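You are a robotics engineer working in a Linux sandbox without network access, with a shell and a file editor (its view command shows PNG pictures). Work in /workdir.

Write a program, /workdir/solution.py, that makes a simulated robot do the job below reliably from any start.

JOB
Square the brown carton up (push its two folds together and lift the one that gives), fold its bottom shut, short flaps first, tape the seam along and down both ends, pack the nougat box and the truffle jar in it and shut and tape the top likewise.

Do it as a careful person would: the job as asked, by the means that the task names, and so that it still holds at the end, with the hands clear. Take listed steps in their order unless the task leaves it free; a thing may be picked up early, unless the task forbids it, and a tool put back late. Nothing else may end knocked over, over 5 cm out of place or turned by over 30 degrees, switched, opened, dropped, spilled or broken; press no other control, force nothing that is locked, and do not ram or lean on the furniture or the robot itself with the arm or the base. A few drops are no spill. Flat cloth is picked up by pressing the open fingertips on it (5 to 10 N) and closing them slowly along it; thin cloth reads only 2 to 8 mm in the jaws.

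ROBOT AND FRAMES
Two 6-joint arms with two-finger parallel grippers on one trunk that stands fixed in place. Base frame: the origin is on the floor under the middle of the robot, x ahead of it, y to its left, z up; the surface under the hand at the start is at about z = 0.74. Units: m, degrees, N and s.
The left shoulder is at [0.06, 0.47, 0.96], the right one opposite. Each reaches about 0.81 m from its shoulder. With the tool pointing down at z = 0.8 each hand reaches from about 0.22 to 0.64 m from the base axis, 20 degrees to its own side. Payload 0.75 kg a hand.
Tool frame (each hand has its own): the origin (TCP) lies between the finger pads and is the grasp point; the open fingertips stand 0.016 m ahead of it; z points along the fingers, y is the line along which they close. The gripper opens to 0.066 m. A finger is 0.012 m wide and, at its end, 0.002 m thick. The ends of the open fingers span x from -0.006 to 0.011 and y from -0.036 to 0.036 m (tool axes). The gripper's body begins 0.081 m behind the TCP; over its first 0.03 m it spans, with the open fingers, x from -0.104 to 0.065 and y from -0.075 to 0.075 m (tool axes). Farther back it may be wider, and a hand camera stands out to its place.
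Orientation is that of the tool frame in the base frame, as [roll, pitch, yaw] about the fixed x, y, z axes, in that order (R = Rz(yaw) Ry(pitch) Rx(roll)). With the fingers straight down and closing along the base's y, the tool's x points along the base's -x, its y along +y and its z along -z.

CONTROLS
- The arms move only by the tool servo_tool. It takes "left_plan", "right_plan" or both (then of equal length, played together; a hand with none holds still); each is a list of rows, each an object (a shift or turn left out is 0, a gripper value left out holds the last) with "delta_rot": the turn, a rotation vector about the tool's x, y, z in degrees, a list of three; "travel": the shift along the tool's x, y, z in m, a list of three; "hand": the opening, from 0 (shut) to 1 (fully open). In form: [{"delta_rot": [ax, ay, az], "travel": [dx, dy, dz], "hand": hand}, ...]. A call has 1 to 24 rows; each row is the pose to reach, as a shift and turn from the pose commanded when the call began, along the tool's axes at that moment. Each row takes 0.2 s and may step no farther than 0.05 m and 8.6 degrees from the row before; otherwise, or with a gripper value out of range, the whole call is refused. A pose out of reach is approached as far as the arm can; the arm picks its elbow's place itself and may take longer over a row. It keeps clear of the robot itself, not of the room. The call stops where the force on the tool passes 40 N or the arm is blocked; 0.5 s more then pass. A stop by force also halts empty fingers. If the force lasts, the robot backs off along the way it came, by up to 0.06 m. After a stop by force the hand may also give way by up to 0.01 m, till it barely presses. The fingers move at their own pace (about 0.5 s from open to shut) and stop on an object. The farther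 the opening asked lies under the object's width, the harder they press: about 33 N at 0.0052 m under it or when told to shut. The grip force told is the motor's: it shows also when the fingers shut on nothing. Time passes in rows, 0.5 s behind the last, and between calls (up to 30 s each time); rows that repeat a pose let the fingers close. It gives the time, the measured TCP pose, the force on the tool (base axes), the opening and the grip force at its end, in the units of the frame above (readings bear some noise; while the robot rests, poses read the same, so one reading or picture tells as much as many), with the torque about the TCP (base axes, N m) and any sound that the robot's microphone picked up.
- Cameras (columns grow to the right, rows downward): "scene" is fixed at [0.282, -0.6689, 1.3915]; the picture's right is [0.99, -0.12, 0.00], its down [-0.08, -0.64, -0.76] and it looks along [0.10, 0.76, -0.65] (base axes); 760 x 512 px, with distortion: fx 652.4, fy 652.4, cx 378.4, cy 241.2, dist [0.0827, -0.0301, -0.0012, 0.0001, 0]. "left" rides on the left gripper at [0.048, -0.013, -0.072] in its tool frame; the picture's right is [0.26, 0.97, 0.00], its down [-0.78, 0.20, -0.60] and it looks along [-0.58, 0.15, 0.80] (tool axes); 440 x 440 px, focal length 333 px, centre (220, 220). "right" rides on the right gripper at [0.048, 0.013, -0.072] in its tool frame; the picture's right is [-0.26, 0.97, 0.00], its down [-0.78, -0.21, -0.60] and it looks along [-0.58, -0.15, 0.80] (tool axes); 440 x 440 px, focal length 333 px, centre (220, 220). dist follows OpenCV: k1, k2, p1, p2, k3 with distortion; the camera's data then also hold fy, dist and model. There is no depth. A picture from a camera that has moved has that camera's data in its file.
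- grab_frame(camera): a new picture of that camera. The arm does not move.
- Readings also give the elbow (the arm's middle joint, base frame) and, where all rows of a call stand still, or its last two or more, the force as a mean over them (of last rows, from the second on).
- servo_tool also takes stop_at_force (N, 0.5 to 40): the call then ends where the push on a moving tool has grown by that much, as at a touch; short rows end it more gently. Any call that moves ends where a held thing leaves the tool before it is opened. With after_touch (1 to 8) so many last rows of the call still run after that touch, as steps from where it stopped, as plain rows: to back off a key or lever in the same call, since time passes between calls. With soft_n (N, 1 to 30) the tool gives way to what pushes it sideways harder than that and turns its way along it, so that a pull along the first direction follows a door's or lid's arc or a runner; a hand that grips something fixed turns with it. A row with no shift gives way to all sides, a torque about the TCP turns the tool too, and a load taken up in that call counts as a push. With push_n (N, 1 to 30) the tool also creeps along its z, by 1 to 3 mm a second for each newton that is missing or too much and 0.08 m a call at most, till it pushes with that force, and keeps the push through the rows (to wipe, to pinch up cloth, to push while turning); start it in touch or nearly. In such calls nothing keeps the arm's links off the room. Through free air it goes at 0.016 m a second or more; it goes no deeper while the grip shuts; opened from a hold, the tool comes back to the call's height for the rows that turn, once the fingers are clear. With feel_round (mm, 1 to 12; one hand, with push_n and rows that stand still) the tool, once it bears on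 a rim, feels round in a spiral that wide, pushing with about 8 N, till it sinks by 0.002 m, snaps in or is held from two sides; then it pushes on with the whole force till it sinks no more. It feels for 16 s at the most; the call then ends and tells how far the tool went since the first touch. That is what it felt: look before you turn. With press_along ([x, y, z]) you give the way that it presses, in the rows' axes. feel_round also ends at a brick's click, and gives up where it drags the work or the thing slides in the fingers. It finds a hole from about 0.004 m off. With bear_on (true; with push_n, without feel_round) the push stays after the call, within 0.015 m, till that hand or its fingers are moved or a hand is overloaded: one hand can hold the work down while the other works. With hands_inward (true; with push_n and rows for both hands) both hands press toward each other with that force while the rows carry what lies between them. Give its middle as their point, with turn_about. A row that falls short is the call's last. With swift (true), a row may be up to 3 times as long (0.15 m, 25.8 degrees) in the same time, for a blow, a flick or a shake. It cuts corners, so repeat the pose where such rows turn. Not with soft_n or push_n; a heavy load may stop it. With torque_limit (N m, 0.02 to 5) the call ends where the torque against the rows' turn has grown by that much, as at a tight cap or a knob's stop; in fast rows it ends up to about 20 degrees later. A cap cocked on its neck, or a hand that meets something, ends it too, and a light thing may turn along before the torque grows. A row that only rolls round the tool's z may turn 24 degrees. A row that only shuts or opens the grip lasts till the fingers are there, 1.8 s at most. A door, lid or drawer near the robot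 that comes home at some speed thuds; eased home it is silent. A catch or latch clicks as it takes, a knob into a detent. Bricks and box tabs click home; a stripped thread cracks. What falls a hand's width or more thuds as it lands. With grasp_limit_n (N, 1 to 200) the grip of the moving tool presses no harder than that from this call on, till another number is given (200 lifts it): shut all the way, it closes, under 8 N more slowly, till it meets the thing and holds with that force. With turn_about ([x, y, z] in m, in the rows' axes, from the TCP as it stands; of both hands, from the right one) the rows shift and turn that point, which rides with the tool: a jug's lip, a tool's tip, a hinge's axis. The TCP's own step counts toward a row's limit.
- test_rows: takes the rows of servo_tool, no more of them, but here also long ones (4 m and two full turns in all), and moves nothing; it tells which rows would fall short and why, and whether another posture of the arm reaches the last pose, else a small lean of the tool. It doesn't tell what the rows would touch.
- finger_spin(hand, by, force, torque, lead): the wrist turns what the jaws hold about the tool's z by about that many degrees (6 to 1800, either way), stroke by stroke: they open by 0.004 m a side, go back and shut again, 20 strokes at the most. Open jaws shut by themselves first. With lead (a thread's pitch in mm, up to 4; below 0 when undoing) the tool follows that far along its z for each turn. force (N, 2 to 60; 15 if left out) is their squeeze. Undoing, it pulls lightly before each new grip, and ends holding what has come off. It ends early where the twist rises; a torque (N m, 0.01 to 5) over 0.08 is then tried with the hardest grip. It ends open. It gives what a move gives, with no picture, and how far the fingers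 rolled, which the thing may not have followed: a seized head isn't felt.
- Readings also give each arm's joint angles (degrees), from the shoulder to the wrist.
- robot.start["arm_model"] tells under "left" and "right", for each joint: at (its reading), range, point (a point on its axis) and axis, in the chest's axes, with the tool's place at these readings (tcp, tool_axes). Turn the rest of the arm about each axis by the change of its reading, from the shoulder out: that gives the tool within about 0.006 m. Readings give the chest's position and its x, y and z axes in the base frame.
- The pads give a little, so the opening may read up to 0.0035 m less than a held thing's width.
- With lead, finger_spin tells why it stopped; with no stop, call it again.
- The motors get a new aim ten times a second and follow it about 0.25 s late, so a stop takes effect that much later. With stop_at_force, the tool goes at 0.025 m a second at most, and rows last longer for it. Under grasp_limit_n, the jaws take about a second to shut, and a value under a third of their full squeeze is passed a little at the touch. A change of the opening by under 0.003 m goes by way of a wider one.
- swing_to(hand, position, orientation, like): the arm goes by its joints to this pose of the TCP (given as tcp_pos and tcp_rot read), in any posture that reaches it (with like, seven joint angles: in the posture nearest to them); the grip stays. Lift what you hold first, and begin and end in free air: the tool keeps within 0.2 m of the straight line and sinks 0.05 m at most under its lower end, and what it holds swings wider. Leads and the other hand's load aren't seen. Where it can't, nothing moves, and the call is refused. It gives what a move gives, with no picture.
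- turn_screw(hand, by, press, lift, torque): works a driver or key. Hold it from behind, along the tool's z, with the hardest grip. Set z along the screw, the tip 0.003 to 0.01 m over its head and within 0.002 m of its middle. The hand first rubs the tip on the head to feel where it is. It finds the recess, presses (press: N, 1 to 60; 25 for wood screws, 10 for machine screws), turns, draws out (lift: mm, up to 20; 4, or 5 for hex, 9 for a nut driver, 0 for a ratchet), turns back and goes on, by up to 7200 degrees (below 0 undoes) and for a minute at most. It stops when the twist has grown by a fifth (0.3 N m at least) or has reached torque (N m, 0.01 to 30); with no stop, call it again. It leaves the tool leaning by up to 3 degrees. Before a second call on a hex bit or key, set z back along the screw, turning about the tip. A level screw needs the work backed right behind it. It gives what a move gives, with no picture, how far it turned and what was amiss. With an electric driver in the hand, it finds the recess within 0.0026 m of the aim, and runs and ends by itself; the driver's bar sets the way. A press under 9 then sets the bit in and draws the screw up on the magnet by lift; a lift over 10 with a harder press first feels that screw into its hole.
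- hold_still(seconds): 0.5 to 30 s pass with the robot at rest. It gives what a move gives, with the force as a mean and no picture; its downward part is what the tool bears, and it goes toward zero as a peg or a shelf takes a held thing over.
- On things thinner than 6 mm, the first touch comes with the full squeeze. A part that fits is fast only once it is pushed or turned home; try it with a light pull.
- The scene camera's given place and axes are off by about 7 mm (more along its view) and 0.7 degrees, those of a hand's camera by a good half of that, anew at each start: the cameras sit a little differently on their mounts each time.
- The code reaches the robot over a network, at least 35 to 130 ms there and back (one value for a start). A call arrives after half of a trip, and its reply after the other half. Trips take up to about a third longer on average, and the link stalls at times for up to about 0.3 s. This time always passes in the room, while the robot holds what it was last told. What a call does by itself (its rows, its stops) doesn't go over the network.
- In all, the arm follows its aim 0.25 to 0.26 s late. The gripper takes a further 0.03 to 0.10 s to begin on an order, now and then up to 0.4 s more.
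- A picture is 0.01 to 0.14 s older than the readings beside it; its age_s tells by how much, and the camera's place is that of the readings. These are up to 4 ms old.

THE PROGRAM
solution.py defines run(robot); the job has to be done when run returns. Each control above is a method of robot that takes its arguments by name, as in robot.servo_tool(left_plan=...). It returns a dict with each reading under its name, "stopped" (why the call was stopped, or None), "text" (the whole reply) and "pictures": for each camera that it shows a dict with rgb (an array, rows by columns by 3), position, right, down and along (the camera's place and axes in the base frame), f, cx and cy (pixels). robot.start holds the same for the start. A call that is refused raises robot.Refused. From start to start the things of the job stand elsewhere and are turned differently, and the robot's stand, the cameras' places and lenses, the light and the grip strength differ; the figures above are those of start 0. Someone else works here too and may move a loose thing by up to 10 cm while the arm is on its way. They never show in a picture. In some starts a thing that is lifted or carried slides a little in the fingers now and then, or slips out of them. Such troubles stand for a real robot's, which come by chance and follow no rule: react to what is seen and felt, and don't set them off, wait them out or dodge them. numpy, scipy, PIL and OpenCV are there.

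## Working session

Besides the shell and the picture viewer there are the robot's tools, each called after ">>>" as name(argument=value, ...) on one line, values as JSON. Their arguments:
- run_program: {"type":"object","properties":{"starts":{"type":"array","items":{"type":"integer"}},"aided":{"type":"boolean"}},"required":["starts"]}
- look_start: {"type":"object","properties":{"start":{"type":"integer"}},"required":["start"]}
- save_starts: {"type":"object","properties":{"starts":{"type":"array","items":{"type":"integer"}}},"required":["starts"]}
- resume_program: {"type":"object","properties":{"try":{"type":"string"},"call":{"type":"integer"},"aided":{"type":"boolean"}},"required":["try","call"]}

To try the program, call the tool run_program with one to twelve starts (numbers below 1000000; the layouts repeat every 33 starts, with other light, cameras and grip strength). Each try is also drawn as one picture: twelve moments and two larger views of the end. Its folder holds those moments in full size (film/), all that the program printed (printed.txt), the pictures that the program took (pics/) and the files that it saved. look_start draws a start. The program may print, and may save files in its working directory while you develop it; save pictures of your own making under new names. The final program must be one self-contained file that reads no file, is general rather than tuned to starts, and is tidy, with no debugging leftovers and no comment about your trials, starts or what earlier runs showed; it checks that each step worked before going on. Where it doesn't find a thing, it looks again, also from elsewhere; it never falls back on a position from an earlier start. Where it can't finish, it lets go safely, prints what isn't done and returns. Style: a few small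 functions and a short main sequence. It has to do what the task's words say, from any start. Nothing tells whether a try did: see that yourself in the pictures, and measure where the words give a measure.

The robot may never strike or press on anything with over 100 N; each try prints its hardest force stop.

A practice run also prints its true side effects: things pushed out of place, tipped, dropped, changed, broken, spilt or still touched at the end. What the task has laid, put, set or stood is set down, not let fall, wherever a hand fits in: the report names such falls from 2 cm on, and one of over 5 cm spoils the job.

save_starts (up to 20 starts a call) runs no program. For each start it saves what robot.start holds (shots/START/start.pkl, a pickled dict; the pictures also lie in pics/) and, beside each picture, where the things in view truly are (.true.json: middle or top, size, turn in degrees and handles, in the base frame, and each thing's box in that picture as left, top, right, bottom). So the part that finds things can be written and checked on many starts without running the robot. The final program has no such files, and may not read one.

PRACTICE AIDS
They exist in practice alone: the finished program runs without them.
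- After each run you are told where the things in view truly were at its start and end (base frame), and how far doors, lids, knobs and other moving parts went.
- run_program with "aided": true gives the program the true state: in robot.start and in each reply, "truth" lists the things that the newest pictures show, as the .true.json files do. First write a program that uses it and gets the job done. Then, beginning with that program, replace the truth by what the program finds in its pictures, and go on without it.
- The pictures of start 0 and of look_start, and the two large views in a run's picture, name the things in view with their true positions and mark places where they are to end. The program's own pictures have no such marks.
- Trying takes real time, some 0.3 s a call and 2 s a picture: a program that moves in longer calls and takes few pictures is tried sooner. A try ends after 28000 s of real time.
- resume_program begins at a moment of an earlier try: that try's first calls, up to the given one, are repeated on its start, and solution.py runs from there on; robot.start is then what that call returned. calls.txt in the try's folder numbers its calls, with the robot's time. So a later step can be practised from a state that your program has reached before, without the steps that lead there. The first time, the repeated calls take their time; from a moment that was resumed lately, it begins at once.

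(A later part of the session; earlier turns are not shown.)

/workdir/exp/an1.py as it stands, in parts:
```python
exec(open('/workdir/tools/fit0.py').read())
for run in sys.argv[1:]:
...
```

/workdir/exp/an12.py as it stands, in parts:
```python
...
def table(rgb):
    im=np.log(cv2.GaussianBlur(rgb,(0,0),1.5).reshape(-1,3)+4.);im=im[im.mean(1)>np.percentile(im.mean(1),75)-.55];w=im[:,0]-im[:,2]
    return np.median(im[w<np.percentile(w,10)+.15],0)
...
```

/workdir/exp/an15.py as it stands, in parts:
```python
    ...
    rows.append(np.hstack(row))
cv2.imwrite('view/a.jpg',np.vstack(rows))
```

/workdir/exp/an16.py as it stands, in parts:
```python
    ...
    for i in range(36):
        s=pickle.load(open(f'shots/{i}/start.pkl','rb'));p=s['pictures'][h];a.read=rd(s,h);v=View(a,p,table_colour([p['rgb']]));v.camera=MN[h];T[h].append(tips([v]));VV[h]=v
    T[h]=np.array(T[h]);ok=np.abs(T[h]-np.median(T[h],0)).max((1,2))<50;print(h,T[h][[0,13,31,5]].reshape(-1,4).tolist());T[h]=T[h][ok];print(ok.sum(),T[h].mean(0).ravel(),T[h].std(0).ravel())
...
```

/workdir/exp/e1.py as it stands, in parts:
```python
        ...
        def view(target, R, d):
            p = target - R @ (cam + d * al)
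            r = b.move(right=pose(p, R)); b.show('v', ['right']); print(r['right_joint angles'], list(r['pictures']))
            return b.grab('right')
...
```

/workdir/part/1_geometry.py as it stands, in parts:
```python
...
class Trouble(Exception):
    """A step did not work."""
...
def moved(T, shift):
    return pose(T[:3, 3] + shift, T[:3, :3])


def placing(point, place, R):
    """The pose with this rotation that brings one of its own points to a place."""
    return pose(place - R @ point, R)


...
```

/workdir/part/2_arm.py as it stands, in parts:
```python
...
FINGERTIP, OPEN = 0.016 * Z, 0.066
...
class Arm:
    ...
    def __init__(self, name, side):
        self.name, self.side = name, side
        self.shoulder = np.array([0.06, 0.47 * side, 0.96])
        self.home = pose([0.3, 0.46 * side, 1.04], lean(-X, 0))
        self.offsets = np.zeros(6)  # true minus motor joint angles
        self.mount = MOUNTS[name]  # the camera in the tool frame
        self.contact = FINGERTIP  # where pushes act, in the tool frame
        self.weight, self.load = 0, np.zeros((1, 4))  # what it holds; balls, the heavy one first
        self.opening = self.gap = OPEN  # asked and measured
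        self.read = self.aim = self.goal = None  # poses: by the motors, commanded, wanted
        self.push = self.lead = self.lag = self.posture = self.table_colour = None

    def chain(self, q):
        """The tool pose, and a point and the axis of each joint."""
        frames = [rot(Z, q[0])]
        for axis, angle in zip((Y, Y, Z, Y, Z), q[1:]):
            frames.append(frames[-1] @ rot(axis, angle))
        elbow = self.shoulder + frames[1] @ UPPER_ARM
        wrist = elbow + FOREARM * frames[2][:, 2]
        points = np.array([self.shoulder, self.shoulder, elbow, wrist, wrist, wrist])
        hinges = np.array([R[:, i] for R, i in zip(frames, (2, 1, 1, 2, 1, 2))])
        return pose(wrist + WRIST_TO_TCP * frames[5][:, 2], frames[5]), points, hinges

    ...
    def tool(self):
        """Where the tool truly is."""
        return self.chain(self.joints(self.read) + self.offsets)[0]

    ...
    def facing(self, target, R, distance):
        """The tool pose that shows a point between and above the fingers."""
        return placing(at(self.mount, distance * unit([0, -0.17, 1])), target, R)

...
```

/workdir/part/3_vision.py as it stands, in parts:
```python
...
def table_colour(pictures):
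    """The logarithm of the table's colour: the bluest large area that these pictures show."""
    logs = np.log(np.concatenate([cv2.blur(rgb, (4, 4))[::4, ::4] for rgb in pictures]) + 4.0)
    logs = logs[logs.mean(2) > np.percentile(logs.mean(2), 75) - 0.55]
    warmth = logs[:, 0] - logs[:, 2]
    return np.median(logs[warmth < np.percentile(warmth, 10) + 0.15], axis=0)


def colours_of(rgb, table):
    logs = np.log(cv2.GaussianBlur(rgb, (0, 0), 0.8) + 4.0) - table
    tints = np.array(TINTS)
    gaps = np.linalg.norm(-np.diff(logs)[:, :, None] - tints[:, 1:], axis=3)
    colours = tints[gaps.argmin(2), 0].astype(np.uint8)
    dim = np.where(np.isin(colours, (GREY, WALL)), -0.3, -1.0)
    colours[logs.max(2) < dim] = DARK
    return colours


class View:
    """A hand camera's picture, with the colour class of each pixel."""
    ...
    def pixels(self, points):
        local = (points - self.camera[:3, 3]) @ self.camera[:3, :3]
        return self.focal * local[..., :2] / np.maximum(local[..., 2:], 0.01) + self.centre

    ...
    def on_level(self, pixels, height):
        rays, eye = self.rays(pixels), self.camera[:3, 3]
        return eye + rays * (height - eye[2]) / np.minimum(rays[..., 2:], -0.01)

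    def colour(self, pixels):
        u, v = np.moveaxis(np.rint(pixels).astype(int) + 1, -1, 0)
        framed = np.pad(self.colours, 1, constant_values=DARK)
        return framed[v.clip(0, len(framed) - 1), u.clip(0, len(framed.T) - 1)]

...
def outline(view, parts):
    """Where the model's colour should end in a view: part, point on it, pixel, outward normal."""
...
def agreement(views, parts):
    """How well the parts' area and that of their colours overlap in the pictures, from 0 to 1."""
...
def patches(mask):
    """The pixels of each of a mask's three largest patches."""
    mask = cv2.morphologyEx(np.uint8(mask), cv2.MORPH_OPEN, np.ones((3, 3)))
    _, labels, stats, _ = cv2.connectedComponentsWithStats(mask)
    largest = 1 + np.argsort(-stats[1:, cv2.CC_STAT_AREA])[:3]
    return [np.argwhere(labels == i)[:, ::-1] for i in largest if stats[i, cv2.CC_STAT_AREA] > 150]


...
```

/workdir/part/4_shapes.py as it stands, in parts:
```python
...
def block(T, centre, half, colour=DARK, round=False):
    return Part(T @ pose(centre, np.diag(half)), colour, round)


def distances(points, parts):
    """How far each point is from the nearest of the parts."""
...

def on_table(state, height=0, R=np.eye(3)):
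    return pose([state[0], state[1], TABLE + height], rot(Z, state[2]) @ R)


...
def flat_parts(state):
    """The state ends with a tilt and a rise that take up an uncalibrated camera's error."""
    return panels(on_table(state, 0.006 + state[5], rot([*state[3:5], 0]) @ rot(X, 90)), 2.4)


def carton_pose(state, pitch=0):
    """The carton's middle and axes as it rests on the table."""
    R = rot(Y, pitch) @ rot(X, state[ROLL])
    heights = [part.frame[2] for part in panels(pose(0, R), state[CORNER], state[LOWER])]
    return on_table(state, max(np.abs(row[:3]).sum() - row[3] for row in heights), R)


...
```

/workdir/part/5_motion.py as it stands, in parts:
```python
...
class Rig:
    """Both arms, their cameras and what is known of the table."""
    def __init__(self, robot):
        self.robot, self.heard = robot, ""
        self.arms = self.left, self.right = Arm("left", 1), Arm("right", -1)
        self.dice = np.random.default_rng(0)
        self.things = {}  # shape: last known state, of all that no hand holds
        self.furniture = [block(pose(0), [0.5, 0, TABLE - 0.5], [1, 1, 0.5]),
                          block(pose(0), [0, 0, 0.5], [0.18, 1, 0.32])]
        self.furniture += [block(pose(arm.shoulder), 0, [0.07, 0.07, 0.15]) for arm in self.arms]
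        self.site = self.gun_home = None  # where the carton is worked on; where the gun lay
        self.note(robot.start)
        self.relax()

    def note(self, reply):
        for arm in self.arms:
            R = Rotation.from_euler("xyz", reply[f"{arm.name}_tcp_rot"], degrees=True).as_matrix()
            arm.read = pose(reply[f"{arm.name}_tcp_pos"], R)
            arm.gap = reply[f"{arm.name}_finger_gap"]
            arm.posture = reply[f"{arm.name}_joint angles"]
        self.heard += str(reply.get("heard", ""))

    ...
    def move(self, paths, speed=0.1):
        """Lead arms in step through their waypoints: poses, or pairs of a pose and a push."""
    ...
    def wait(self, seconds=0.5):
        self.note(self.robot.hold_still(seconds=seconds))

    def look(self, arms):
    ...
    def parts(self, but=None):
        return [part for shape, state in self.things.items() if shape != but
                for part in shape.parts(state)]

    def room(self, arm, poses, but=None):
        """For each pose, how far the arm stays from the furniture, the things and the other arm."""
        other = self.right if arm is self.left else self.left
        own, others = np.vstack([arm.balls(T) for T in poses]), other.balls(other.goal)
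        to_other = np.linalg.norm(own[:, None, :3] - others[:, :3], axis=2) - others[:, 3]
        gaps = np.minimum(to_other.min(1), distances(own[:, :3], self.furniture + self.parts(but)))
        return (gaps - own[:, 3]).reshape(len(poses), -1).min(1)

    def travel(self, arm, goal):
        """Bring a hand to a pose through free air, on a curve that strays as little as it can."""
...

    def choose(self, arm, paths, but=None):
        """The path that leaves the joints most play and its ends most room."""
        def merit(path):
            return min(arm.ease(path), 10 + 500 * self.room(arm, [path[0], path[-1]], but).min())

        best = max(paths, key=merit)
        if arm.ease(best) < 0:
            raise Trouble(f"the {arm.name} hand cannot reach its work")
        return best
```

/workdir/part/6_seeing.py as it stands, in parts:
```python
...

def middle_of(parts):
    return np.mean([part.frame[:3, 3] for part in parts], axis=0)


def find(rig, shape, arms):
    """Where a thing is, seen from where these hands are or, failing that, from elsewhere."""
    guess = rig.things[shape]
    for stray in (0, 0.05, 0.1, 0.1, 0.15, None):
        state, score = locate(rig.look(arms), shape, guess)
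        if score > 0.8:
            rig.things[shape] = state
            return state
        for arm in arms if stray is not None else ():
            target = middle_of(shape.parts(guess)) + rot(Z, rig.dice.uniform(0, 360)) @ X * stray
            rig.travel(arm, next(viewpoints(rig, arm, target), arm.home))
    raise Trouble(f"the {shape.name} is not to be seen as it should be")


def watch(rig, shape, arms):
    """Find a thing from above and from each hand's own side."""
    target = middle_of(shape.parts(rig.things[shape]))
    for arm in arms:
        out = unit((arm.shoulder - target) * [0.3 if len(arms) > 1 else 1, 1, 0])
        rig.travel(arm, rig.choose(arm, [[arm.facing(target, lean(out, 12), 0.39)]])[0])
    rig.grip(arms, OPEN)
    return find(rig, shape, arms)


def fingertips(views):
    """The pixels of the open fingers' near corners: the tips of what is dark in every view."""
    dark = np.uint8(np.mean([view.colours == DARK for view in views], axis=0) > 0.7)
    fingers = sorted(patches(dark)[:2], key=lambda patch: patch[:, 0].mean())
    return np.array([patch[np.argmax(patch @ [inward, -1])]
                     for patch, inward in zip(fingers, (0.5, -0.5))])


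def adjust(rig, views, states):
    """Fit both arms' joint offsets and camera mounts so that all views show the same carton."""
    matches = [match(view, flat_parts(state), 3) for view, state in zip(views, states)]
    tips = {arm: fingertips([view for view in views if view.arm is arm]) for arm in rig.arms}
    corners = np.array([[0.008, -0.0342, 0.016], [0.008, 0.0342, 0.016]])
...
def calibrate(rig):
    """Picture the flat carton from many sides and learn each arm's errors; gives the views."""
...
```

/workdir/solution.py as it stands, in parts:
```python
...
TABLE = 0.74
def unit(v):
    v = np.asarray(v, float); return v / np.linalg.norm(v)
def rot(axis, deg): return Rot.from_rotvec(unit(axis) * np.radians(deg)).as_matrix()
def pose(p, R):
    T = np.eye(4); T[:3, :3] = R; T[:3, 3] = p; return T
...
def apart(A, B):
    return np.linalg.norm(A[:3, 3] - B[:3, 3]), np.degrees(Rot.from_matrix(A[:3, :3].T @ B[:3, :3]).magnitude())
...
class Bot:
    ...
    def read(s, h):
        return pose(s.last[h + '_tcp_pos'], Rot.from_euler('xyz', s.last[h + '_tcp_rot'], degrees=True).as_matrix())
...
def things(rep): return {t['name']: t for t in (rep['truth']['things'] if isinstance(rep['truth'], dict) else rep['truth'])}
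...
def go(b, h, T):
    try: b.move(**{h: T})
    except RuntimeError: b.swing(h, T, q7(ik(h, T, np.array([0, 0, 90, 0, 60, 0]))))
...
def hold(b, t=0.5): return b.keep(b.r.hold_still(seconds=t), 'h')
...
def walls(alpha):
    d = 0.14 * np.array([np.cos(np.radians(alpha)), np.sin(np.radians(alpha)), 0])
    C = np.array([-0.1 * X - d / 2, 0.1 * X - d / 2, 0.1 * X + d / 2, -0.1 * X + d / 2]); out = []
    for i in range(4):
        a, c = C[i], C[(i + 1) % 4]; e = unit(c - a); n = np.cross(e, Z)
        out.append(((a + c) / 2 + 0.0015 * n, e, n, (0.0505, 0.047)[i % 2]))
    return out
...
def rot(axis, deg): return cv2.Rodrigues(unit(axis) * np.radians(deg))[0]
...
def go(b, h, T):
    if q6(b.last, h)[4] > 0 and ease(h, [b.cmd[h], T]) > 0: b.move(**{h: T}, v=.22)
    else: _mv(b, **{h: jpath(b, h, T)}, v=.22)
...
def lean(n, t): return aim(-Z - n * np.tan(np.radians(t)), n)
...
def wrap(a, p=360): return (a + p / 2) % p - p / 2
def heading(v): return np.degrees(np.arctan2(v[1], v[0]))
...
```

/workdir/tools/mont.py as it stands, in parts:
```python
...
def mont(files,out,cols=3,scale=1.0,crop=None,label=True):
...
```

```bash
cd /workdir && python3 - <<'E'
s=open('part/5_motion.py').read()
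a=s.index('    def choose')
s=s[:a]+'''    def choose(self, options):
        """Of pairs of an arm and a path, the one with most play in the joints and room at its ends."""
        def merit(option):
            arm, path = option[:2]
            return min(arm.ease(path), 10 + 500 * self.room(arm, [path[0], path[-1]]).min())

        best = max(options, key=merit)
        if best[0].ease(best[1]) < 0:
            raise Trouble("the work is out of reach")
        return best
'''
s=s.replace("def room(self, arm, poses, but=None):","def room(self, arm, poses):").replace("self.furniture + self.parts(but)","self.furniture + self.parts()")
s=s.replace("        self.site = self.gun_home = None  # where the carton is worked on; where the gun lay\n","        self.overview = []  # the first pictures of the table\n        self.site = self.gun_home = None  # where the carton is worked on; where the gun lay\n")
open('part/5_motion.py','w').write(s)
s=open('part/2_arm.py').read()
s=s.replace("        self.weight, self.load = 0, np.zeros((1, 4))  # what it holds; balls, the heavy one first\n","        self.hold(None)\n")
s=s.replace('''    def chain(self, q):''','''    def hold(self, thing, weight=0, balls=((0, 0, 0, 0),)):
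        """Note what the hand holds: its weight and balls that fill it, the heavy one first."""
        self.held, self.weight, self.load = thing, weight, np.array(balls)

    def chain(self, q):''')
open('part/2_arm.py','w').write(s)
s=open('part/6_seeing.py').read()
a=s.index('def watch');b=s.index('def fingertips')
s=s[:a]+'''def watch(rig, shape, arms):
    """Find a thing from above and from each hand's own side."""
    target = middle_of(shape.parts(rig.things[shape]))
    for arm in arms:
        poses = [arm.facing(target, lean(unit([-back, arm.side, 0]), tilt), 0.39)
                 for tilt, back in product((15, 25, 5), (0.2, 1, 5))]
        free = (T for T in poses if arm.ease([T]) > 5 and rig.room(arm, [T])[0] > 0.04)
        rig.travel(arm, next(free, arm.home))
    rig.grip(arms, OPEN)
    return find(rig, shape, arms)


def recheck(rig, shape, arms):
    """A last look before the hands close in; gives the small move that the thing seems to have made."""
    before, goals = on_table(rig.things[shape]), [arm.goal for arm in arms]
    now = on_table(find(rig, shape, arms))
    if any(apart(before, now) > [0.015, 10]) or any(a.goal is not T for a, T in zip(arms, goals)):
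        raise Trouble(f"the {shape.name} is no longer where it was")
    return now @ np.linalg.inv(before)


'''+s[b:]
s+='''

def slot_darkness(views, state):
    """How dark it is where the slots between the flat carton's upper flaps should be."""
    slots = at(on_table(state, 0.01), [[-0.03, y, 0] for y in (-0.1, -0.07, 0.07, 0.1)])
    return sum((view.colour(view.pixels(slots)) == DARK).sum() for view in views)


def is_table(rig, points):
    """Which of these points the first pictures show to be bare table."""
    return sum(view.colour(view.pixels(points)) == BLUE for view in rig.overview) > 0


def survey(rig):
    """Calibrate, find the four things and choose the place to work at."""
    rig.things = {}
    for arm in rig.arms:
        rig.travel(arm, arm.home)
    rig.overview = calibrate(rig)
    flat = rig.things[FLAT]
    flat[2] += max((0, 180), key=lambda turn: slot_darkness(rig.overview, flat[:3] + turn * Z))
    views = []
    for x, y in ((0.36, 0.25), (0.52, 0.3), (0.5, 0.55), (0.38, 0.55)):
        for arm in rig.arms:
            target = np.array([x, arm.side * y, TABLE]) + rig.dice.uniform(-0.02, 0.02, 3)
            rig.travel(arm, arm.facing(target, lean(-X, 0), 0.42))
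        views += rig.look(rig.arms)
    rig.overview += views
    for shape in (NOUGAT, JAR, GUN):
        rig.things[shape], score = locate(views, shape, np.zeros(len(shape.spread)))
        if score < 0.6:
            raise Trouble(f"the {shape.name} is not to be seen")
    rig.gun_home = rig.things[GUN]
    choose_site(rig)


def choose_site(rig):
    """Work as near as the table's front edge allows, and keep off what stands at its back."""
    depths = np.arange(0.15, 0.8, 0.005)
    lines = [np.linspace([x, -0.15, TABLE], [x, 0.15, TABLE], 7) for x in depths]
    free = [all(is_table(rig, line) | (distances(line, rig.parts()) < 0.02)) for line in lines]
    bounds = np.r_[0, depths[~np.array(free)], 1]
    beyond = np.searchsorted(bounds, rig.things[FLAT][0])
    rig.site = np.array([max(0.36, bounds[beyond - 1] + 0.09), -0.02])
    rig.furniture.append(block(pose([bounds[beyond], 0, TABLE], rot(Y, 30)), 0.15 * (X + Z),
                               [0.15, 0.3, 0.17]))
'''
open('part/6_seeing.py','w').write(s)
E
cat > part/7_items.py <<'E'


# ---------------------------------------------------------------- taking and setting down

# Where a thing is gripped, its width there, its weight, and balls that fill it.
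Grip = namedtuple("Grip", "point width weight balls")
GRIPS = {NOUGAT: Grip(0.027 * Z, 0.05, 1.2, [[x, 0, 0.02, 0.028] for x in (0, -0.045, 0.045)]),
         JAR: Grip(0.056 * Z, 0.05, 1.5, [[0, 0, 0.03, 0.035]]),
         GUN: Grip(np.array([-0.19, 0.034, 0.029]), 0.022, 3,
                   [[-0.11, 0.055, 0.029, 0.06], [-0.01, 0.01, 0.029, 0.03]])}


def arm_for(rig, shape):
    return rig.left if rig.things[shape][1] > 0 else rig.right


def close_on(rig, arm, shape, grip):
    """Grip a thing; the grip is the tool's pose in the thing's frame on the table."""
    rig.grip([arm], OPEN)
    rig.travel(arm, on_table(rig.things[shape], 0.06) @ grip)
    recheck(rig, shape, [arm])
    rig.move({arm: [on_table(rig.things[shape], height) @ grip for height in (0.04, 0)]}, 0.06)
    rig.grip([arm], 0)
    if abs(arm.gap - GRIPS[shape].width) > 0.006:
        raise Trouble(f"the fingers missed the {shape.name}")


def lift(rig, arm, shape, grip, height):
    balls = np.array(GRIPS[shape].balls)
    balls[:, :3] = at(np.linalg.inv(grip), balls[:, :3])
    arm.hold((shape, rig.things.pop(shape), grip), GRIPS[shape].weight, balls)
    rig.move({arm: [moved(arm.goal, height * Z)]}, 0.08)


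def set_down(rig, arm, place, T, height=0.1):
    """Lower what the hand holds onto its place, where the tool has the pose T, and let go."""
    shape = arm.held[0]
    rig.travel(arm, moved(T, height * Z))
    rig.move({arm: [moved(T, 0.01 * Z)]})
    arm.weight = 0
    rig.move({arm: [(T, -Z)]}, 0.03)
    let_go(rig, arm, shape, place, height)


def let_go(rig, arm, shape, place, height):
    arm.hold(None)
    rig.things[shape] = place
    rig.grip([arm], min(OPEN, GRIPS[shape].width + 0.011))
    rig.move({arm: [moved(arm.goal, height * Z)]})


def free_place(rig, arm, shape, turns):
    """The nearest place on bare table where a thing is out of the way of the work."""
    now = rig.things[shape]
    others, flat = rig.parts(but=shape), flat_parts(rig.things[FLAT])
    work = [block(on_table([*rig.site, 0]), 0, [0.2, 0.36, 0.1])]

    def merit(state):
        points = np.vstack([at(part.frame, [X + Y, X - Y, Y - X, -X - Y]) for part in shape.parts(state)])
        points[:, 2] = TABLE
        around = np.vstack([points + 0.02 * d for d in (X, -X, Y, -Y)])
        bare = is_table(rig, around) | (distances(around, rig.parts()) < 0.05)
        reach = np.linalg.norm((at(on_table(state), GRIPS[shape].point) - arm.shoulder)[:2])
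        return min(distances(points, work).min() - 0.02, distances(points, flat).min() - 0.1,
                   distances(points, others).min() - 0.08, 0.13 - abs(reach - 0.38),
                   bare.mean() - 1) - 0.02 * np.linalg.norm(state[:2] - now[:2])

    grid = product(np.arange(0.24, 0.7, 0.03), arm.side * np.arange(0.33, 0.75, 0.03), turns)
    return max([np.r_[spot, now[3:]] for spot in grid] + [now] * (shape != GUN), key=merit)


def put_aside(rig, shape):
    arm = arm_for(rig, shape)
    state = watch(rig, shape, [arm])
    place = free_place(rig, arm, shape, [0])
    if place is not state:
        turns = range(0, 360, max(shape.period, 45))
        grips = [pose(GRIPS[shape].point, rot(Z, turn) @ lean(X, 0)) for turn in turns]
        _, _, first, last = rig.choose(
            (arm, [on_table(state) @ a, on_table(place) @ b], a, b) for a, b in product(grips, grips))
        close_on(rig, arm, shape, first)
        lift(rig, arm, shape, first, 0.1)
        set_down(rig, arm, place, on_table(place) @ last)
        find(rig, shape, [arm])


def slide_gun(rig, place):
    arm, grip = rig.right, pose(GRIPS[GUN].point, lean(-X, 10))
    watch(rig, GUN, [arm])
    close_on(rig, arm, GUN, grip)
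    rig.move({arm: [(arm.goal, Z), (on_table(place) @ grip, Z), on_table(place) @ grip]}, 0.05)
    let_go(rig, arm, GUN, place, 0.1)
    if any(apart(on_table(watch(rig, GUN, [arm])), on_table(place)) > [0.03, 8]):
        raise Trouble("the tape gun did not come to its place")


def make_room(rig):
    slide_gun(rig, free_place(rig, rig.right, GUN, [-20]))
    put_aside(rig, JAR)
    put_aside(rig, NOUGAT)
E
cat > part/8_carton.py <<'E'


# ---------------------------------------------------------------- squaring the carton up

def at_edges(state, across, tilt):
    """Each hand's pose with its shut fingertips on the table against a fold or, across, a flap."""
    T = on_table(state)
    out, half = (T[:3, 1] * np.sign(T[1, 1]), 0.1225) if across else (-T[:3, 0] * np.sign(-T[1, 0]), 0.171)
    along = np.cross(Z, out)
    return [placing(FINGERTIP, T[:3, 3] + side * half * out, rot(along, side * tilt) @ lean(along, 0))
            for side in (1, -1)], out


def flank(rig, across, tilt):
    """Set the fingertips down beside the flat carton; gives the table's height as each feels it."""
    poses, out = at_edges(rig.things[FLAT], across, tilt)
    for arm, T in zip(rig.arms, poses):
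        rig.travel(arm, moved(T, 0.015 * arm.side * out + 0.06 * Z))
    recheck(rig, FLAT, rig.arms)
    rig.grip(rig.arms, 0)
    poses, out = at_edges(rig.things[FLAT], across, tilt)
    beside = {arm: moved(T, 0.015 * arm.side * out) for arm, T in zip(rig.arms, poses)}
    rig.move({arm: [moved(T, 0.008 * Z), (T, -5 * Z)] for arm, T in beside.items()}, 0.04)
    return [at(arm.tool(), FINGERTIP)[2] - TABLE for arm in rig.arms]


def line_up(rig):
    """Slide the flat carton between both hands to the work place, its giving fold to the right."""
    for _ in range(8):
        state = watch(rig, FLAT, rig.arms)
        miss = np.r_[rig.site - state[:2], wrap(-90 - state[2]), 0, 0, 0]
        if np.linalg.norm(miss[:2]) < 0.025 and abs(miss[2]) < 5:
            return
        miss[2] = np.clip(miss[2], -50, 50)
        stages = [state + share * miss for share in np.linspace(0, 1, 9)]
        across = abs(sin(stages[4][2])) < 0.7

        def ease(tilt):
            paths = zip(*[at_edges(stage, across, tilt)[0] for stage in stages])
            return min(15, *[arm.ease(path) for arm, path in zip(rig.arms, paths)])

        tilt = max((10, 20, 30, 40), key=ease)
        felt = flank(rig, across, tilt)
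        paths = {arm: [moved(arm.goal, (level + 0.002) * Z)] for arm, level in zip(rig.arms, felt)}
        for stage in stages:
            poses, out = at_edges(stage, across, tilt)
            for arm, T, level in zip(rig.arms, poses, felt):
                paths[arm].append((moved(T, (level + 0.002) * Z), -4 * arm.side * out))
        rig.move(paths, 0.05)
        rig.things[FLAT] = stages[-1]
        rig.move({arm: [moved(arm.goal, 0.015 * arm.side * out + height * Z) for height in (0.002, 0.08)]
                  for arm in rig.arms})
    raise Trouble("the flat carton does not come to the work place")


def fold_ways(rig, felt, wall, floor, force):
    """Waypoints at the two folds, with the right wall and the lower one raised by these angles."""
    (left, right), out = at_edges(rig.things[FLAT], False, np.interp(wall + floor, [18, 70, 100, 130],
                                                                     [30, 48, 48, 65]))
    slide = -0.3 * WIDTH * max(0, cos(18) - cos(wall)) * out
    left = moved(left, slide + LENGTH * ((cos(floor) - 1) * out + sin(floor) * Z) + (felt[0] + 0.0007) * Z)
    right = moved(right, slide + WIDTH * ((1 - cos(wall)) * out + sin(wall) * Z) + (felt[1] + 0.005) * Z)
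    push = force * unit(right[:3, 3] - left[:3, 3])
    return (left, push), (right, -push)


def square(rig):
    """Push the folds together, lift the one that gives, and bend past square so that it stays."""
    line_up(rig)
    felt = flank(rig, False, 30)

    def sweep(*stages):
        ways = [fold_ways(rig, felt, *stage) for a, b in zip(stages, stages[1:])
                for stage in np.linspace(a, b, 9)]
        rig.move(dict(zip(rig.arms, zip(*ways))), 0.04)

    rig.move({arm: [moved(T, -0.008 * push)] for arm, (T, push) in zip(rig.arms, fold_ways(rig, felt, 0, 0, 1))})
    sweep((0, 0, 0), (0, 0, 12))
    sweep((0, 0, 12), (20, 0, 10))
    sweep((20, 0, 10), (40, 0, 4))
    sweep((40, 0, 4), (100, 0, 3))
    sweep((100, 0, 3), (93, 10, 2), (90, 50, 2))
    sweep((90, 50, 2), (90, 30, 1), (90, 0, 0))
    out = -on_table(rig.things[FLAT])[:3, 0]
    rig.move({arm: [moved(arm.goal, 0.04 * arm.side * out + 0.004 * Z)] for arm in rig.arms}, 0.03)
    rig.move({arm: [moved(arm.goal, 0.04 * arm.side * out + 0.08 * Z)] for arm in rig.arms})
    flat = rig.things.pop(FLAT)
    rig.things[CARTON] = np.r_[flat[:2] + 0.02 * out[:2], flat[2], 90, 82, np.zeros(5)]
    watch(rig, CARTON, rig.arms)


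def lead(rig, heading_to):
    """Pinch a long flap and by it stand the carton upright on the work place."""
    state = watch(rig, CARTON, rig.arms)
    goal = np.r_[rig.site, state[2] + wrap(heading_to - state[2], 180), 0, state[CORNER:]]
    stages = [moved(carton_pose(state + share * (goal - state)), 0.008 * sin(180 * share) * Z)
              for share in np.linspace(0, 1, 13)]

    def path(wall, end, tilt, roll):
        grip = pose(wall.middle + (wall.height + 0.057) * Z + 0.02 * end, lean(end, tilt) @ rot(Z, roll))
        clear = moved(grip, 0.05 * Z)
        return [stages[0] @ clear] + [T @ grip for T in stages] + [stages[-1] @ clear]

    arm, way = rig.choose(product(rig.arms, [path(*option) for option in product(
        walls(state[CORNER])[::2], (X, -X), (0, 15, 25, 35), (0, 180))]))
    rig.travel(arm, way[0])
    rig.grip([arm], 0.04)
    rig.move({arm: way[1:2]}, 0.06)
    rig.grip([arm], 0)
    rig.move({arm: way[2:-1]}, 0.08)
    rig.grip([arm], 0.04)
    rig.things[CARTON] = goal
    rig.move({arm: way[-1:]})


def stand_up(rig):
    lead(rig, -90)
    watch(rig, CARTON, rig.arms)
E
cat > part/9z_main.py <<'E'


# ---------------------------------------------------------------- the job

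STEPS = [("finding the things", survey), ("making room", make_room), ("lining up", line_up),
         ("squaring the carton", square), ("standing it up", stand_up)]


def back_off(rig):
    for arm in rig.arms:
        if not arm.held:
            rig.grip([arm], min(OPEN, arm.gap + 0.012))
        rig.move({arm: [moved(arm.goal, 0.03 * Z - 0.04 * arm.goal[:3, 2])]}, 0.05)


def attempt(rig, name, step):
    for _ in range(3):
        try:
            step(rig)
            return True
        except (Trouble, rig.robot.Refused) as trouble:
            print(f"While {name}: {trouble}.")
            back_off(rig)
    return False


def run(robot):
    rig = Rig(robot)
    for i, (name, step) in enumerate(STEPS):
        if not attempt(rig, name, step):
            print("Not done:", ", ".join(name for name, _ in STEPS[i:]))
            break
E
cat > src/dev.py <<'E'


# ================================================================ DEV WRAPPER
import pickle as _pk, sys as _sys, glob as _glob, builtins as _bi, traceback as _tb, time as _time
np.set_printoptions(precision=3, suppress=True, linewidth=220)
_out = open('out.txt', 'w')
def print(*a): _bi.print(*a, file=_out, flush=True)
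def _things(rep):
    t = rep.get('truth') or []
    return {x['name']: x for x in (t['things'] if isinstance(t, dict) else t)}
def true_carton(T):
    a = next((t['now'] if 'back' not in n else 180 - t['now'] for n, t in T.items() if 'wall' in n), None)
    if a is None: return None
    P = []; Q = []
    for w, W in zip(['front', 'right', 'back', 'left'], walls(a)):
        for name, key, p in ((f'brown carton {w} wall' if w != 'front' else 'brown carton', 'centre', W.middle), (f'brown carton {w} bottom flap', 'pivot', W.middle + W.height * Z), (f'brown carton {w} top flap', 'pivot', W.middle - W.height * Z)):
            if name in T: P.append(p); Q.append(T[name][key])
    if len(P) < 4: return None
    P = np.array(P); Q = np.array(Q); R = Rotation.align_vectors(Q - Q.mean(0), P - P.mean(0))[0].as_matrix()
    fl = [T.get(f'brown carton {w} {e} flap', {}).get('now', np.nan) for e in ('bottom', 'top') for w in ['front', 'right', 'back', 'left']]
    return pose(Q.mean(0) - R @ P.mean(0), R), a, np.array(fl)
def _i(v, k=1): return '[' + ' '.join('?' if x != x else str(int(round(x * k))) for x in v) + ']'
def carton_text(T):
    c = true_carton(T)
    if not c: return 'C?'
    return f'C{_i(c[0][:3, 3], 1000)} h{heading(c[0][:3, 0]):.0f} up{np.degrees(np.arccos(np.clip(c[0][2, 2], -1, 1))):.0f} a{c[1]:.0f} B{_i(c[2][:4])} T{_i(c[2][4:])}'
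class Spy:
    def __init__(s, robot): s.r = robot; s.start = robot.start; s.Refused = robot.Refused; s.n = 0; s.log = []; s.rig = None; s.truth = _things(robot.start); s.t = 0
    def __getattr__(s, name):
        def call(**kw):
            rep = getattr(s.r, name)(**kw); s.n += 1; s.truth = _things(rep); s.t = rep.get('t', s.t)
            f = _sys._getframe(1); st = []
            while f and f.f_code.co_name not in ('attempt', 'run'): st.append(f'{f.f_code.co_name}:{f.f_lineno}'); f = f.f_back
            e = dict(n=s.n, kind=name, stack=st[::-1], truth=s.truth, cam=kw.get('camera'), rep={k: v for k, v in rep.items() if k not in ('pictures', 'truth')})
            if s.rig: e['arms'] = {a.name: dict(goal=a.goal, push=a.push, aim=a.aim, offsets=a.offsets, mount=a.mount, contact=a.contact, table=a.table_colour, held=a.held and (a.held[0].name,) + tuple(a.held[1:])) for a in s.rig.arms}; e['things'] = {k.name: v.copy() for k, v in s.rig.things.items()}
            s.log.append(e)
            if name == 'servo_tool' and (rep['stopped'] or (any(x.split(':')[0] in DEV.get('snap', ()) for x in st) and not any(x.split(':')[0] in ('travel', 'watch', 'find') for x in st))): s.grab_frame(camera='scene')
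            return rep
        return call
_SH = {s.name: s for s in (FLAT, CARTON, NOUGAT, JAR, GUN)}
def _plain(v):
    if isinstance(v, Shape): return ('__shape', v.name)
    if isinstance(v, Part): return ('__part', tuple(v))
    if isinstance(v, View): return ('__view', {k: x for k, x in v.__dict__.items() if k not in ('arm', 'rgb')})
    if isinstance(v, dict): return {_plain(k): _plain(x) for k, x in v.items()}
    if isinstance(v, tuple) and hasattr(v, '_fields'): return ('__nt', (type(v).__name__, [_plain(x) for x in v]))
    if isinstance(v, (list, tuple)): return type(v)(_plain(x) for x in v)
    return v
def _rich(v):
    if isinstance(v, tuple) and len(v) == 2 and isinstance(v[0], str):
        if v[0] == '__shape': return _SH[v[1]]
        if v[0] == '__part': return Part(*v[1])
        if v[0] == '__nt': return globals()[v[1][0]](*_rich(v[1][1]))
        if v[0] == '__view': o = View.__new__(View); o.__dict__.update(v[1]); return o
    if isinstance(v, dict): return {_rich(k): _rich(x) for k, x in v.items()}
    if isinstance(v, (list, tuple)): return type(v)(_rich(x) for x in v)
    return v
_locate = locate
def locate(views, shape, guess):
    t0 = _time.process_time(); state, score = _locate(views, shape, guess); T = _spy.truth; tr = ''
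    _spy.log[-1].setdefault('fits', []).append((shape.name, np.array(guess), state, score, len(views)))
    if _sys._getframe(1).f_code.co_name == 'calibrate' and score > .9: return state, score
    if 'carton' in shape.name: tr = carton_text(T)
    for n, t in T.items():
        if shape.name in n and 'carton' not in n: tr = f"err {_i((at(on_table(state), [-.1425, .0515, 0] if 'gun' in n else [0, 0, 0]) - t['centre'])[:2], 1000)} yaw {t['yaw']} tilt {t['tilt']} z {t['centre'][2]}"
    print(f'#{_spy.n} {shape.name} {_i(state[:2], 1000)} {_i(state[2:])} s={score:.2f} ({_time.process_time() - t0:.0f}s) | {tr}')
    return state, score
def run(robot):
    global _spy
    spy = _spy = Spy(robot); first = 0
    if robot.start.get('t', 1) > 0:
        key = (robot.start['t'], robot.start['left_tcp_pos'], robot.start['right_tcp_pos'])
        cs = [(np.abs(np.hstack(_pk.load(open(f, 'rb'))) - np.hstack(key)).sum(), f) for f in sorted(_glob.glob('/workdir/runs/*/key*.pkl'))]
        d, f = min(cs); print('resume', f, d); c = _rich(_pk.load(open(f.replace('key', 'ckpt'), 'rb')))
        relax = Rig.relax; Rig.relax = lambda s: None; rig = Rig(spy); Rig.relax = relax
        rig.__dict__.update(c['rig']); spy.n = c['n']; first = DEV.get('first', c['i'])
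        for a, d in zip(rig.arms, c['arms']): a.__dict__.update(d)
    else: rig = Rig(spy)
    spy.rig = rig
    try:
        for i, (name, *step) in list(enumerate(STEPS))[first:DEV.get('last', 99) + 1]:
            if not attempt(rig, name, *step): print('FAILED', name); break
            rig.wait(); r = spy.log[-1]['rep']
            _pk.dump((r['t'], r['left_tcp_pos'], r['right_tcp_pos']), open(f'key{i + 1}.pkl', 'wb'))
            _pk.dump(_plain(dict(i=i + 1, n=spy.n, rig={k: v for k, v in rig.__dict__.items() if k not in ('robot', 'arms', 'left', 'right')}, arms=[a.__dict__ for a in rig.arms])), open(f'ckpt{i + 1}.pkl', 'wb'))
            print(f'DONE {i} {name} call={spy.n} t={spy.t:.0f} {carton_text(spy.truth)}')
            if i == 0: print('site', rig.site, 'back', rig.furniture[-1].frame[0, 3] - .205, [a.offsets.round(1) for a in rig.arms])
    except Exception: print('CRASH', _tb.format_exc()[-900:])
    finally:
        spy.grab_frame(camera='scene'); print('END', spy.n, carton_text(spy.truth)); _pk.dump(spy.log, open('log.pkl', 'wb'))
E
cat > tools/mk.sh <<'E'
#!/bin/bash
# usage: mk.sh "dict(last=3,snap=['square'])"  |  mk.sh final
cd /workdir; cat part/*.py > solution.py
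if [ "$1" != final ]; then echo "DEV = ${1:-dict()}" >> solution.py; cat src/dev.py >> solution.py; fi
python3 -m py_compile solution.py && wc -l solution.py; git add part src tools >/dev/null 2>&1; git -c user.name=x -c user.email=x@x commit -qm "$(ls runs | tail -1)" >/dev/null 2>&1; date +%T
E
chmod +x tools/mk.sh; tools/mk.sh "dict(last=0)"; which git
cat > exp/t1.py <<'E'
import glob,pickle,time
exec(''.join(open(f).read() for f in sorted(glob.glob('/workdir/part/*.py'))))
np.set_printoptions(precision=3,suppress=True,linewidth=200)
class R: pass
for run in sorted(glob.glob('runs/049*')):
    L=pickle.load(open(run+'/log.pkl','rb'));r=R();r.start=L[0];Rig.relax=lambda s:None;rig=Rig(r);V=[];S=[];t0=time.time()
    A={a.name:a for a in rig.arms}
    for h in A: A[h].table_colour=table_colour([l['pictures'][h]['rgb'] for l in L if h in l['pictures']][:2])
    st=np.array([.4,0,-90,0,0,0]);loose = FLAT._replace(spread=(0.03, 0.03, 10, 5, 5, 0.02));sc=[]
    for l in L:
        if l['kind']!='grab':rig.note(l);continue
        h,p=list(l['pictures'].items())[0]
        if h=='scene':continue
        v=View(A[h],p);s,k=locate([v],loose,st*[1,1,1,0,0,0]);sc.append(k)
        if k>.9: V.append(v);S.append(s);st=s
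    print(run,time.time()-t0,np.sort(sc)[:5]);adjust(rig,V,S);print(time.time()-t0,rig.things[FLAT],[a.offsets.round(1) for a in rig.arms],min(agreement([v],flat_parts(rig.things[FLAT])) for v in V),[slot_darkness(V,rig.things[FLAT][:3]+t*Z) for t in (0,180)])
    T={t['name']:t for l in L for t in l.get('truth',[])}
    for sh,n in ((JAR,'truffle jar'),(NOUGAT,'nougat box')): print(locate(V[::2],sh,np.r_[T[n]['centre'][:2],T[n]['yaw'],0]),T[n]['centre'],T[n]['yaw'])
E
OMP_NUM_THREADS=1 python3 exp/t1.py
```

```text
1122 solution.py
13:50:22
runs/049_start0 12.382614374160767 [0.985 0.991 0.994 0.994 0.997]
13.797399044036865 [  0.361  -0.019 -83.642   0.      0.      0.   ] [array([ 0.8,  0.1,  0.2, -0.3, -0. ,  1.1]), array([ 0.5,  0.1, -0.3,  0.4, -2.2,  2.3])] 0.9966666666666667 [np.int64(1), np.int64(2)]
(array([   0.45 ,   -0.286, -171.   ,    0.   ]), np.float64(0.9365079365079365)) [0.445, -0.289, 0.776] -171.0
(array([ 0.363,  0.307, 75.1  ,  0.   ]), np.float64(0.826007326007326)) [0.363, 0.304, 0.757] 71.0
runs/049_start13 12.399606943130493 [0.908 0.989 0.991 0.993 0.995]
13.735132217407227 [   0.385   -0.148 -111.25     0.       0.       0.   ] [array([-0.7,  0.3, -0.1,  2.1, -0. ,  5.4]), array([ 0.4,  0.4, -0.5, -0.4,  0.7,  0.1])] 0.9963212752912324 [np.int64(3), np.int64(2)]
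(array([  0.313,  -0.353, 167.   ,   0.   ]), np.float64(0.9611814345991562)) [0.315, -0.356, 0.776] 167.0
(array([  0.406,   0.183, 116.681,   0.   ]), np.float64(0.8813825608798115)) [0.408, 0.182, 0.757] 118.0
runs/049_start31 12.041285991668701 [0.992 0.992 0.993 0.993 0.994]
13.3912935256958 [   0.358    0.015 -173.197    0.       0.       0.   ] [array([-0.9,  0.1,  0.3,  0.8,  0.6,  0.9]), array([ 0.8,  0.4, -0. , -0.8,  1.1,  0.3])] 0.9702711902870759 [np.int64(1), np.int64(2)]
(array([  0.338,  -0.15 , -83.   ,   0.   ]), np.float64(0.9440195778525543)) [0.346, -0.15, 0.776] -83.0
(array([   0.421,   -0.405, -155.968,    0.   ]), np.float64(0.7617977528089888)) [0.333, 0.308, 0.757] -80.0
runs/049_start5 35.32430386543274 [0.874 0.904 0.994 0.995 0.996]
36.58358955383301 [  0.405  -0.009 -56.126   0.      0.      0.   ] [array([-1.9,  0.8, -0.5,  6.5,  0.2, -0.9]), array([ 0.1,  0.1, -0.2,  1.2, -1. , -3.7])] 0.9936284920764581 [np.int64(1), np.int64(5)]
(array([   0.311,   -0.164, -112.   ,    0.   ]), np.float64(0.9392298435619735)) [0.31, -0.167, 0.776] -112.0
(array([  0.519,   0.381, -59.389,   0.   ]), np.float64(0.823240589198036)) [0.52, 0.377, 0.757] -58.0which: no git in (/usr/local/sbin:/usr/local/bin:/usr/sbin:/usr/bin:/sbin:/bin)
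```

```bash
cd /workdir && wc -l part/*.py && sed -i 's/; git add.*2>&1; date/; date/' tools/mk.sh && cat > tools/lib.py <<'E'
import glob,pickle,time,sys,os
exec(''.join(open(f).read() for f in sorted(glob.glob('/workdir/part/*.py'))))
_d=open('/workdir/src/dev.py').read();exec(_d[_d.index('def _things'):_d.index('class Spy')])
np.set_printoptions(precision=3,suppress=True,linewidth=200)
sys.path.insert(0,'/workdir/tools');from mont import mont
SH={s.name:s for s in (FLAT,CARTON,NOUGAT,JAR,GUN)}
PAL=np.uint8([[200,120,60],[220,220,220],[150,190,190],[70,130,190],[90,60,150],[0,120,255],[0,255,255],[0,0,255],[0,200,0],[0,0,0]])
def load(run):
    run=glob.glob(f'/workdir/runs/*{run}')[0];L=pickle.load(open(run+'/log.pkl','rb'));G=[e for e in L if e['kind']=='grab_frame']
    P=sorted(glob.glob(run+'/pics/*.png'),key=lambda f:int(os.path.basename(f).split('_')[0]))[-len(G):]
    for e,f in zip(G,P): assert f.endswith(e['cam']+'.png'),(f,e['cam'],len(G),len(P));e['file']=f
    for e in L:
        if 'left_tcp_pos' in e['rep']: last=e['rep']
        e['read']=last
    return L
def arm_of(e,h):
    a=Arm(h,1 if h=='left' else -1);d=e['arms'][h];r=e['read'];a.offsets,a.mount,a.goal,a.push,a.aim,a.contact=[d[k] for k in ('offsets','mount','goal','push','aim','contact')];a.held=d['held']
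    a.read=pose(r[h+'_tcp_pos'],Rotation.from_euler('xyz',r[h+'_tcp_rot'],degrees=True).as_matrix());a.gap=r[h+'_finger_gap'];return a
def view_of(L,e):
    a=arm_of(e,e['cam']);a.table_colour=L[-1]['arms'][a.name]['table'];return View(a,dict(rgb=cv2.imread(e['file'])[:,:,::-1].copy(),f=332.7,cx=220,cy=220))
def views_at(L,n,k): return [view_of(L,e) for e in [e for e in L if e['n']<=n and e['cam'] in ('left','right')][-k:]]
def draw(v,parts=None,classes=False):
    im=np.ascontiguousarray(PAL[v.colours] if classes else np.uint8(v.rgb[:,:,::-1]))
    if parts:
        for p in outline(v,parts)[2]:
            if np.abs(p).max()<1e4: cv2.circle(im,(int(round(p[0])),int(round(p[1]))),1,(0,255,0),-1)
    return im
E
cat > exp/t2.py <<'E'
exec(open('/workdir/tools/lib.py').read())
ims=[]
for i in (0,4,8,11,18,25):
    s=pickle.load(open(f'shots/{i}/start.pkl','rb'));p=s['pictures']['left'];tb=table_colour([p['rgb']]);c=colours_of(p['rgb'],tb)
    P=patches(c==RED)
    if not P: continue
    u,v=np.clip(P[0].mean(0).astype(int),100,340)
    ims+=[p['rgb'][v-100:v+100,u-100:u+100,::-1],PAL[c][v-100:v+100,u-100:u+100]]
im=cv2.imread('runs/047_start26/pics/487_right.png');c=colours_of(im[:,:,::-1].copy(),table_colour([im[:,:,::-1].copy()]));ims+=[im[90:290,130:330],PAL[c][90:290,130:330]]
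im=cv2.imread('runs/049_start31/pics/049_right.png');c=colours_of(im[:,:,::-1].copy(),table_colour([im[:,:,::-1].copy()]));ims+=[im[170:370,230:430],PAL[c][170:370,230:430]]
mont(ims,'view/a.jpg',6,1)
E
OMP_NUM_THREADS=1 python3 exp/t2.py
```

```text
   97 part/1_geometry.py
  102 part/2_arm.py
  217 part/3_vision.py
   96 part/4_shapes.py
  119 part/5_motion.py
  150 part/6_seeing.py
  100 part/7_items.py
  118 part/8_carton.py
   32 part/9z_main.py
 1031 total
```

View /workdir/view/a.jpg

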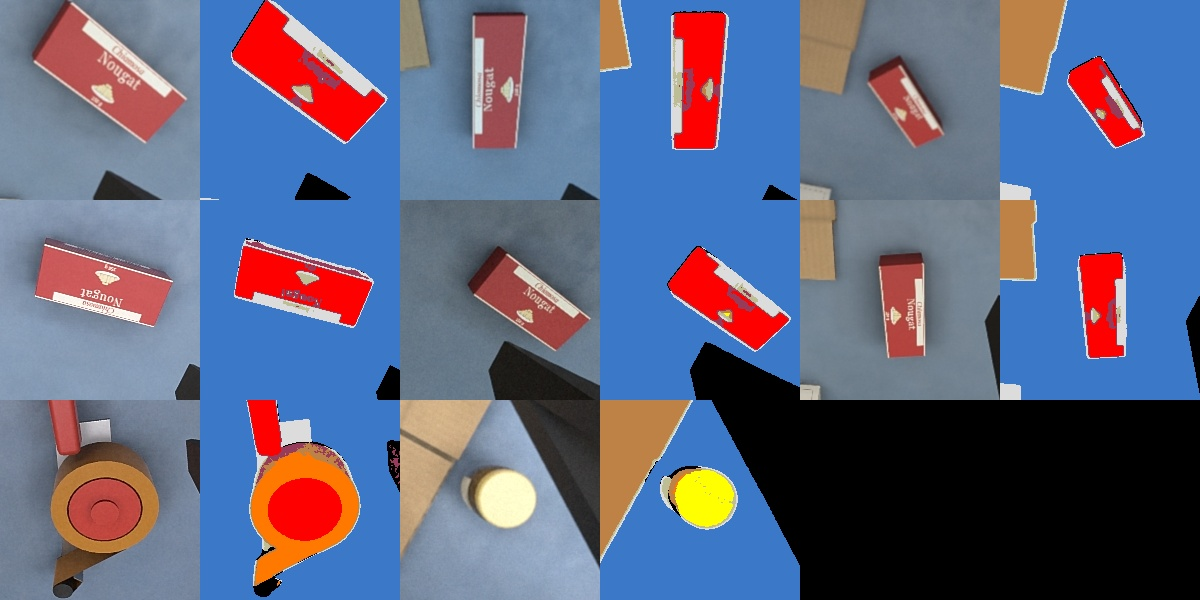

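```bash
cd /workdir && cat > tools/ed.py <<'E'
import glob
def sub(old,new,count=1):
    hits=[f for f in sorted(glob.glob('/workdir/part/*.py')+['/workdir/src/dev.py']) if old in open(f).read()]
    assert len(hits)==1,(old,hits)
    s=open(hits[0]).read();assert s.count(old)==count,(old,s.count(old));open(hits[0],'w').write(s.replace(old,new))
def put(text):
    """replace the top-level function or method that text begins with"""
    import re
    text=text.strip('\n');head=text.split('(')[0]+'(';ind=len(head)-len(head.lstrip())
    hits=[f for f in sorted(glob.glob('/workdir/part/*.py')) if '\n'+head in open(f).read()];assert len(hits)==1,(head,hits)
    s=open(hits[0]).read();a=s.index('\n'+head)+1;m=re.compile(r'\n+(?= {0,%d}\S)|\n+\Z'%ind).search(s,a)
    open(hits[0],'w').write(s[:a]+text+s[m.start():])
def cut(name):
    import re
    head='def '+name+'('
    hits=[f for f in sorted(glob.glob('/workdir/part/*.py')) if '\n'+head in open(f).read()];assert len(hits)==1,(head,hits)
    s=open(hits[0]).read();a=s.index('\n'+head)+1;m=re.compile(r'\n+(?=\S)|\n+\Z').search(s,a)
    open(hits[0],'w').write((s[:a]+s[m.end():]).rstrip('\n')+'\n')
E
python3 - <<'E'
exec(open('tools/ed.py').read())
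sub('''    colours[logs.max(2) < dim] = DARK
''','''    colours[logs.max(2) < dim] = DARK
    for patch in patches(colours == RED):  # the print on a red thing counts as red
        hull = cv2.fillConvexPoly(np.zeros_like(colours), cv2.convexHull(np.int32(patch)), 1)
        colours[(hull > 0) & np.isin(colours, (GREY, WALL, FLOOR, CARD))] = RED
''')
put('''
def locate(views, shape, guess, others=()):
    """A thing's state and its agreement; failing the guess, each patch of its colour is tried."""
    def score(state):
        parts = shape.parts(state)
        return agreement(views, parts) * np.all(distances([middle_of(parts)], others) > 0.015)

    state = fit(views, shape, guess)
    if score(state) < 0.88:
        trials = []
        for view, turn in product(views, range(-shape.period // 2, shape.period // 2, 20)):
            trial = np.r_[0, 0, guess[2] + turn, guess[3:]]
            parts = shape.parts(trial)
            middle = middle_of([part for part in parts if part.colour == parts[0].colour])
            for patch in patches(view.colours == parts[0].colour):
                trial = np.r_[(view.on_level(patch.mean(0), middle[2]) - middle)[:2], trial[2:]]
                if np.all(distances([middle_of(shape.parts(trial))], others) > 0.015):
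                    trials.append((agreement([view], shape.parts(trial)), trial))
        fits = [fit(views, shape, fit(views, shape, trial, (60, 40)))
                for _, trial in sorted(trials, key=lambda pair: pair[0])[-3:]]
        state = max([state] + fits, key=score)
    return state, score(state)
''')
cut('middle_of')
sub('''def on_table(state''','''def middle_of(parts):
    return np.mean([part.frame[:3, 3] for part in parts], axis=0)


def on_table(state''')
cut('slot_darkness')
sub('''def is_table(''','''def slot_light(views, state):
    """How bright it is where the dark slots between the flat carton's upper flaps should be."""
    across = at(on_table(state, 0.01), np.linspace([[-0.036, -0.09, 0], [-0.036, 0.09, 0]],
                                                   [[-0.024, -0.09, 0], [-0.024, 0.09, 0]], 13))
    return sum(cv2.remap(view.rgb, np.float32(view.pixels(across)), None, cv2.INTER_LINEAR)
               .min(0).sum() for view in views)


def is_table(''')
sub('''def slot_light(views, state):
    """How bright it is where''','''def slot_contrast(views, state):
    """The usual contrast where''')
sub('''    return sum(cv2.remap(view.rgb, np.float32(view.pixels(across)), None, cv2.INTER_LINEAR)
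               .min(0).sum() for view in views)''','''    lines = [cv2.remap(view.rgb, np.float32(view.pixels(across)), None, cv2.INTER_LINEAR)
             for view in views]
    return np.median(np.ptp(lines, axis=1))''')
sub("slot_darkness(rig","slot_contrast(rig")
sub('''    for shape in (NOUGAT, JAR, GUN):
        rig.things[shape], score = locate(views, shape, np.zeros(len(shape.spread)))''','''    for shape in (GUN, NOUGAT, JAR):
        rig.things[shape], score = locate(views, shape, np.zeros(len(shape.spread)), rig.parts())''')
sub("state, score = locate(rig.look(arms), shape, guess)","state, score = locate(rig.look(arms), shape, guess, rig.parts(but=shape))")
sub("def locate(views, shape, guess):\n    t0 = _time.process_time(); state, score = _locate(views, shape, guess)","def locate(views, shape, guess, *a):\n    t0 = _time.process_time(); state, score = _locate(views, shape, guess, *a)")
E
tools/mk.sh "dict(last=1)"; cat > tools/o.sh <<'E'
#!/bin/bash
# usage: o.sh [run] [grep pattern] [tail]
cd /workdir; r=${1:-$(ls runs | tail -1 | cut -d_ -f1)}; [ "$r" = . ] && r=$(ls runs | tail -1 | cut -d_ -f1)
for d in runs/$r*; do echo "== $d"; grep -E "${2:-.}" $d/out.txt | tail -${3:-40} | cut -c1-230; done; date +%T
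E
chmod +x tools/o.sh
```

```text
1130 solution.py
13:52:59
```

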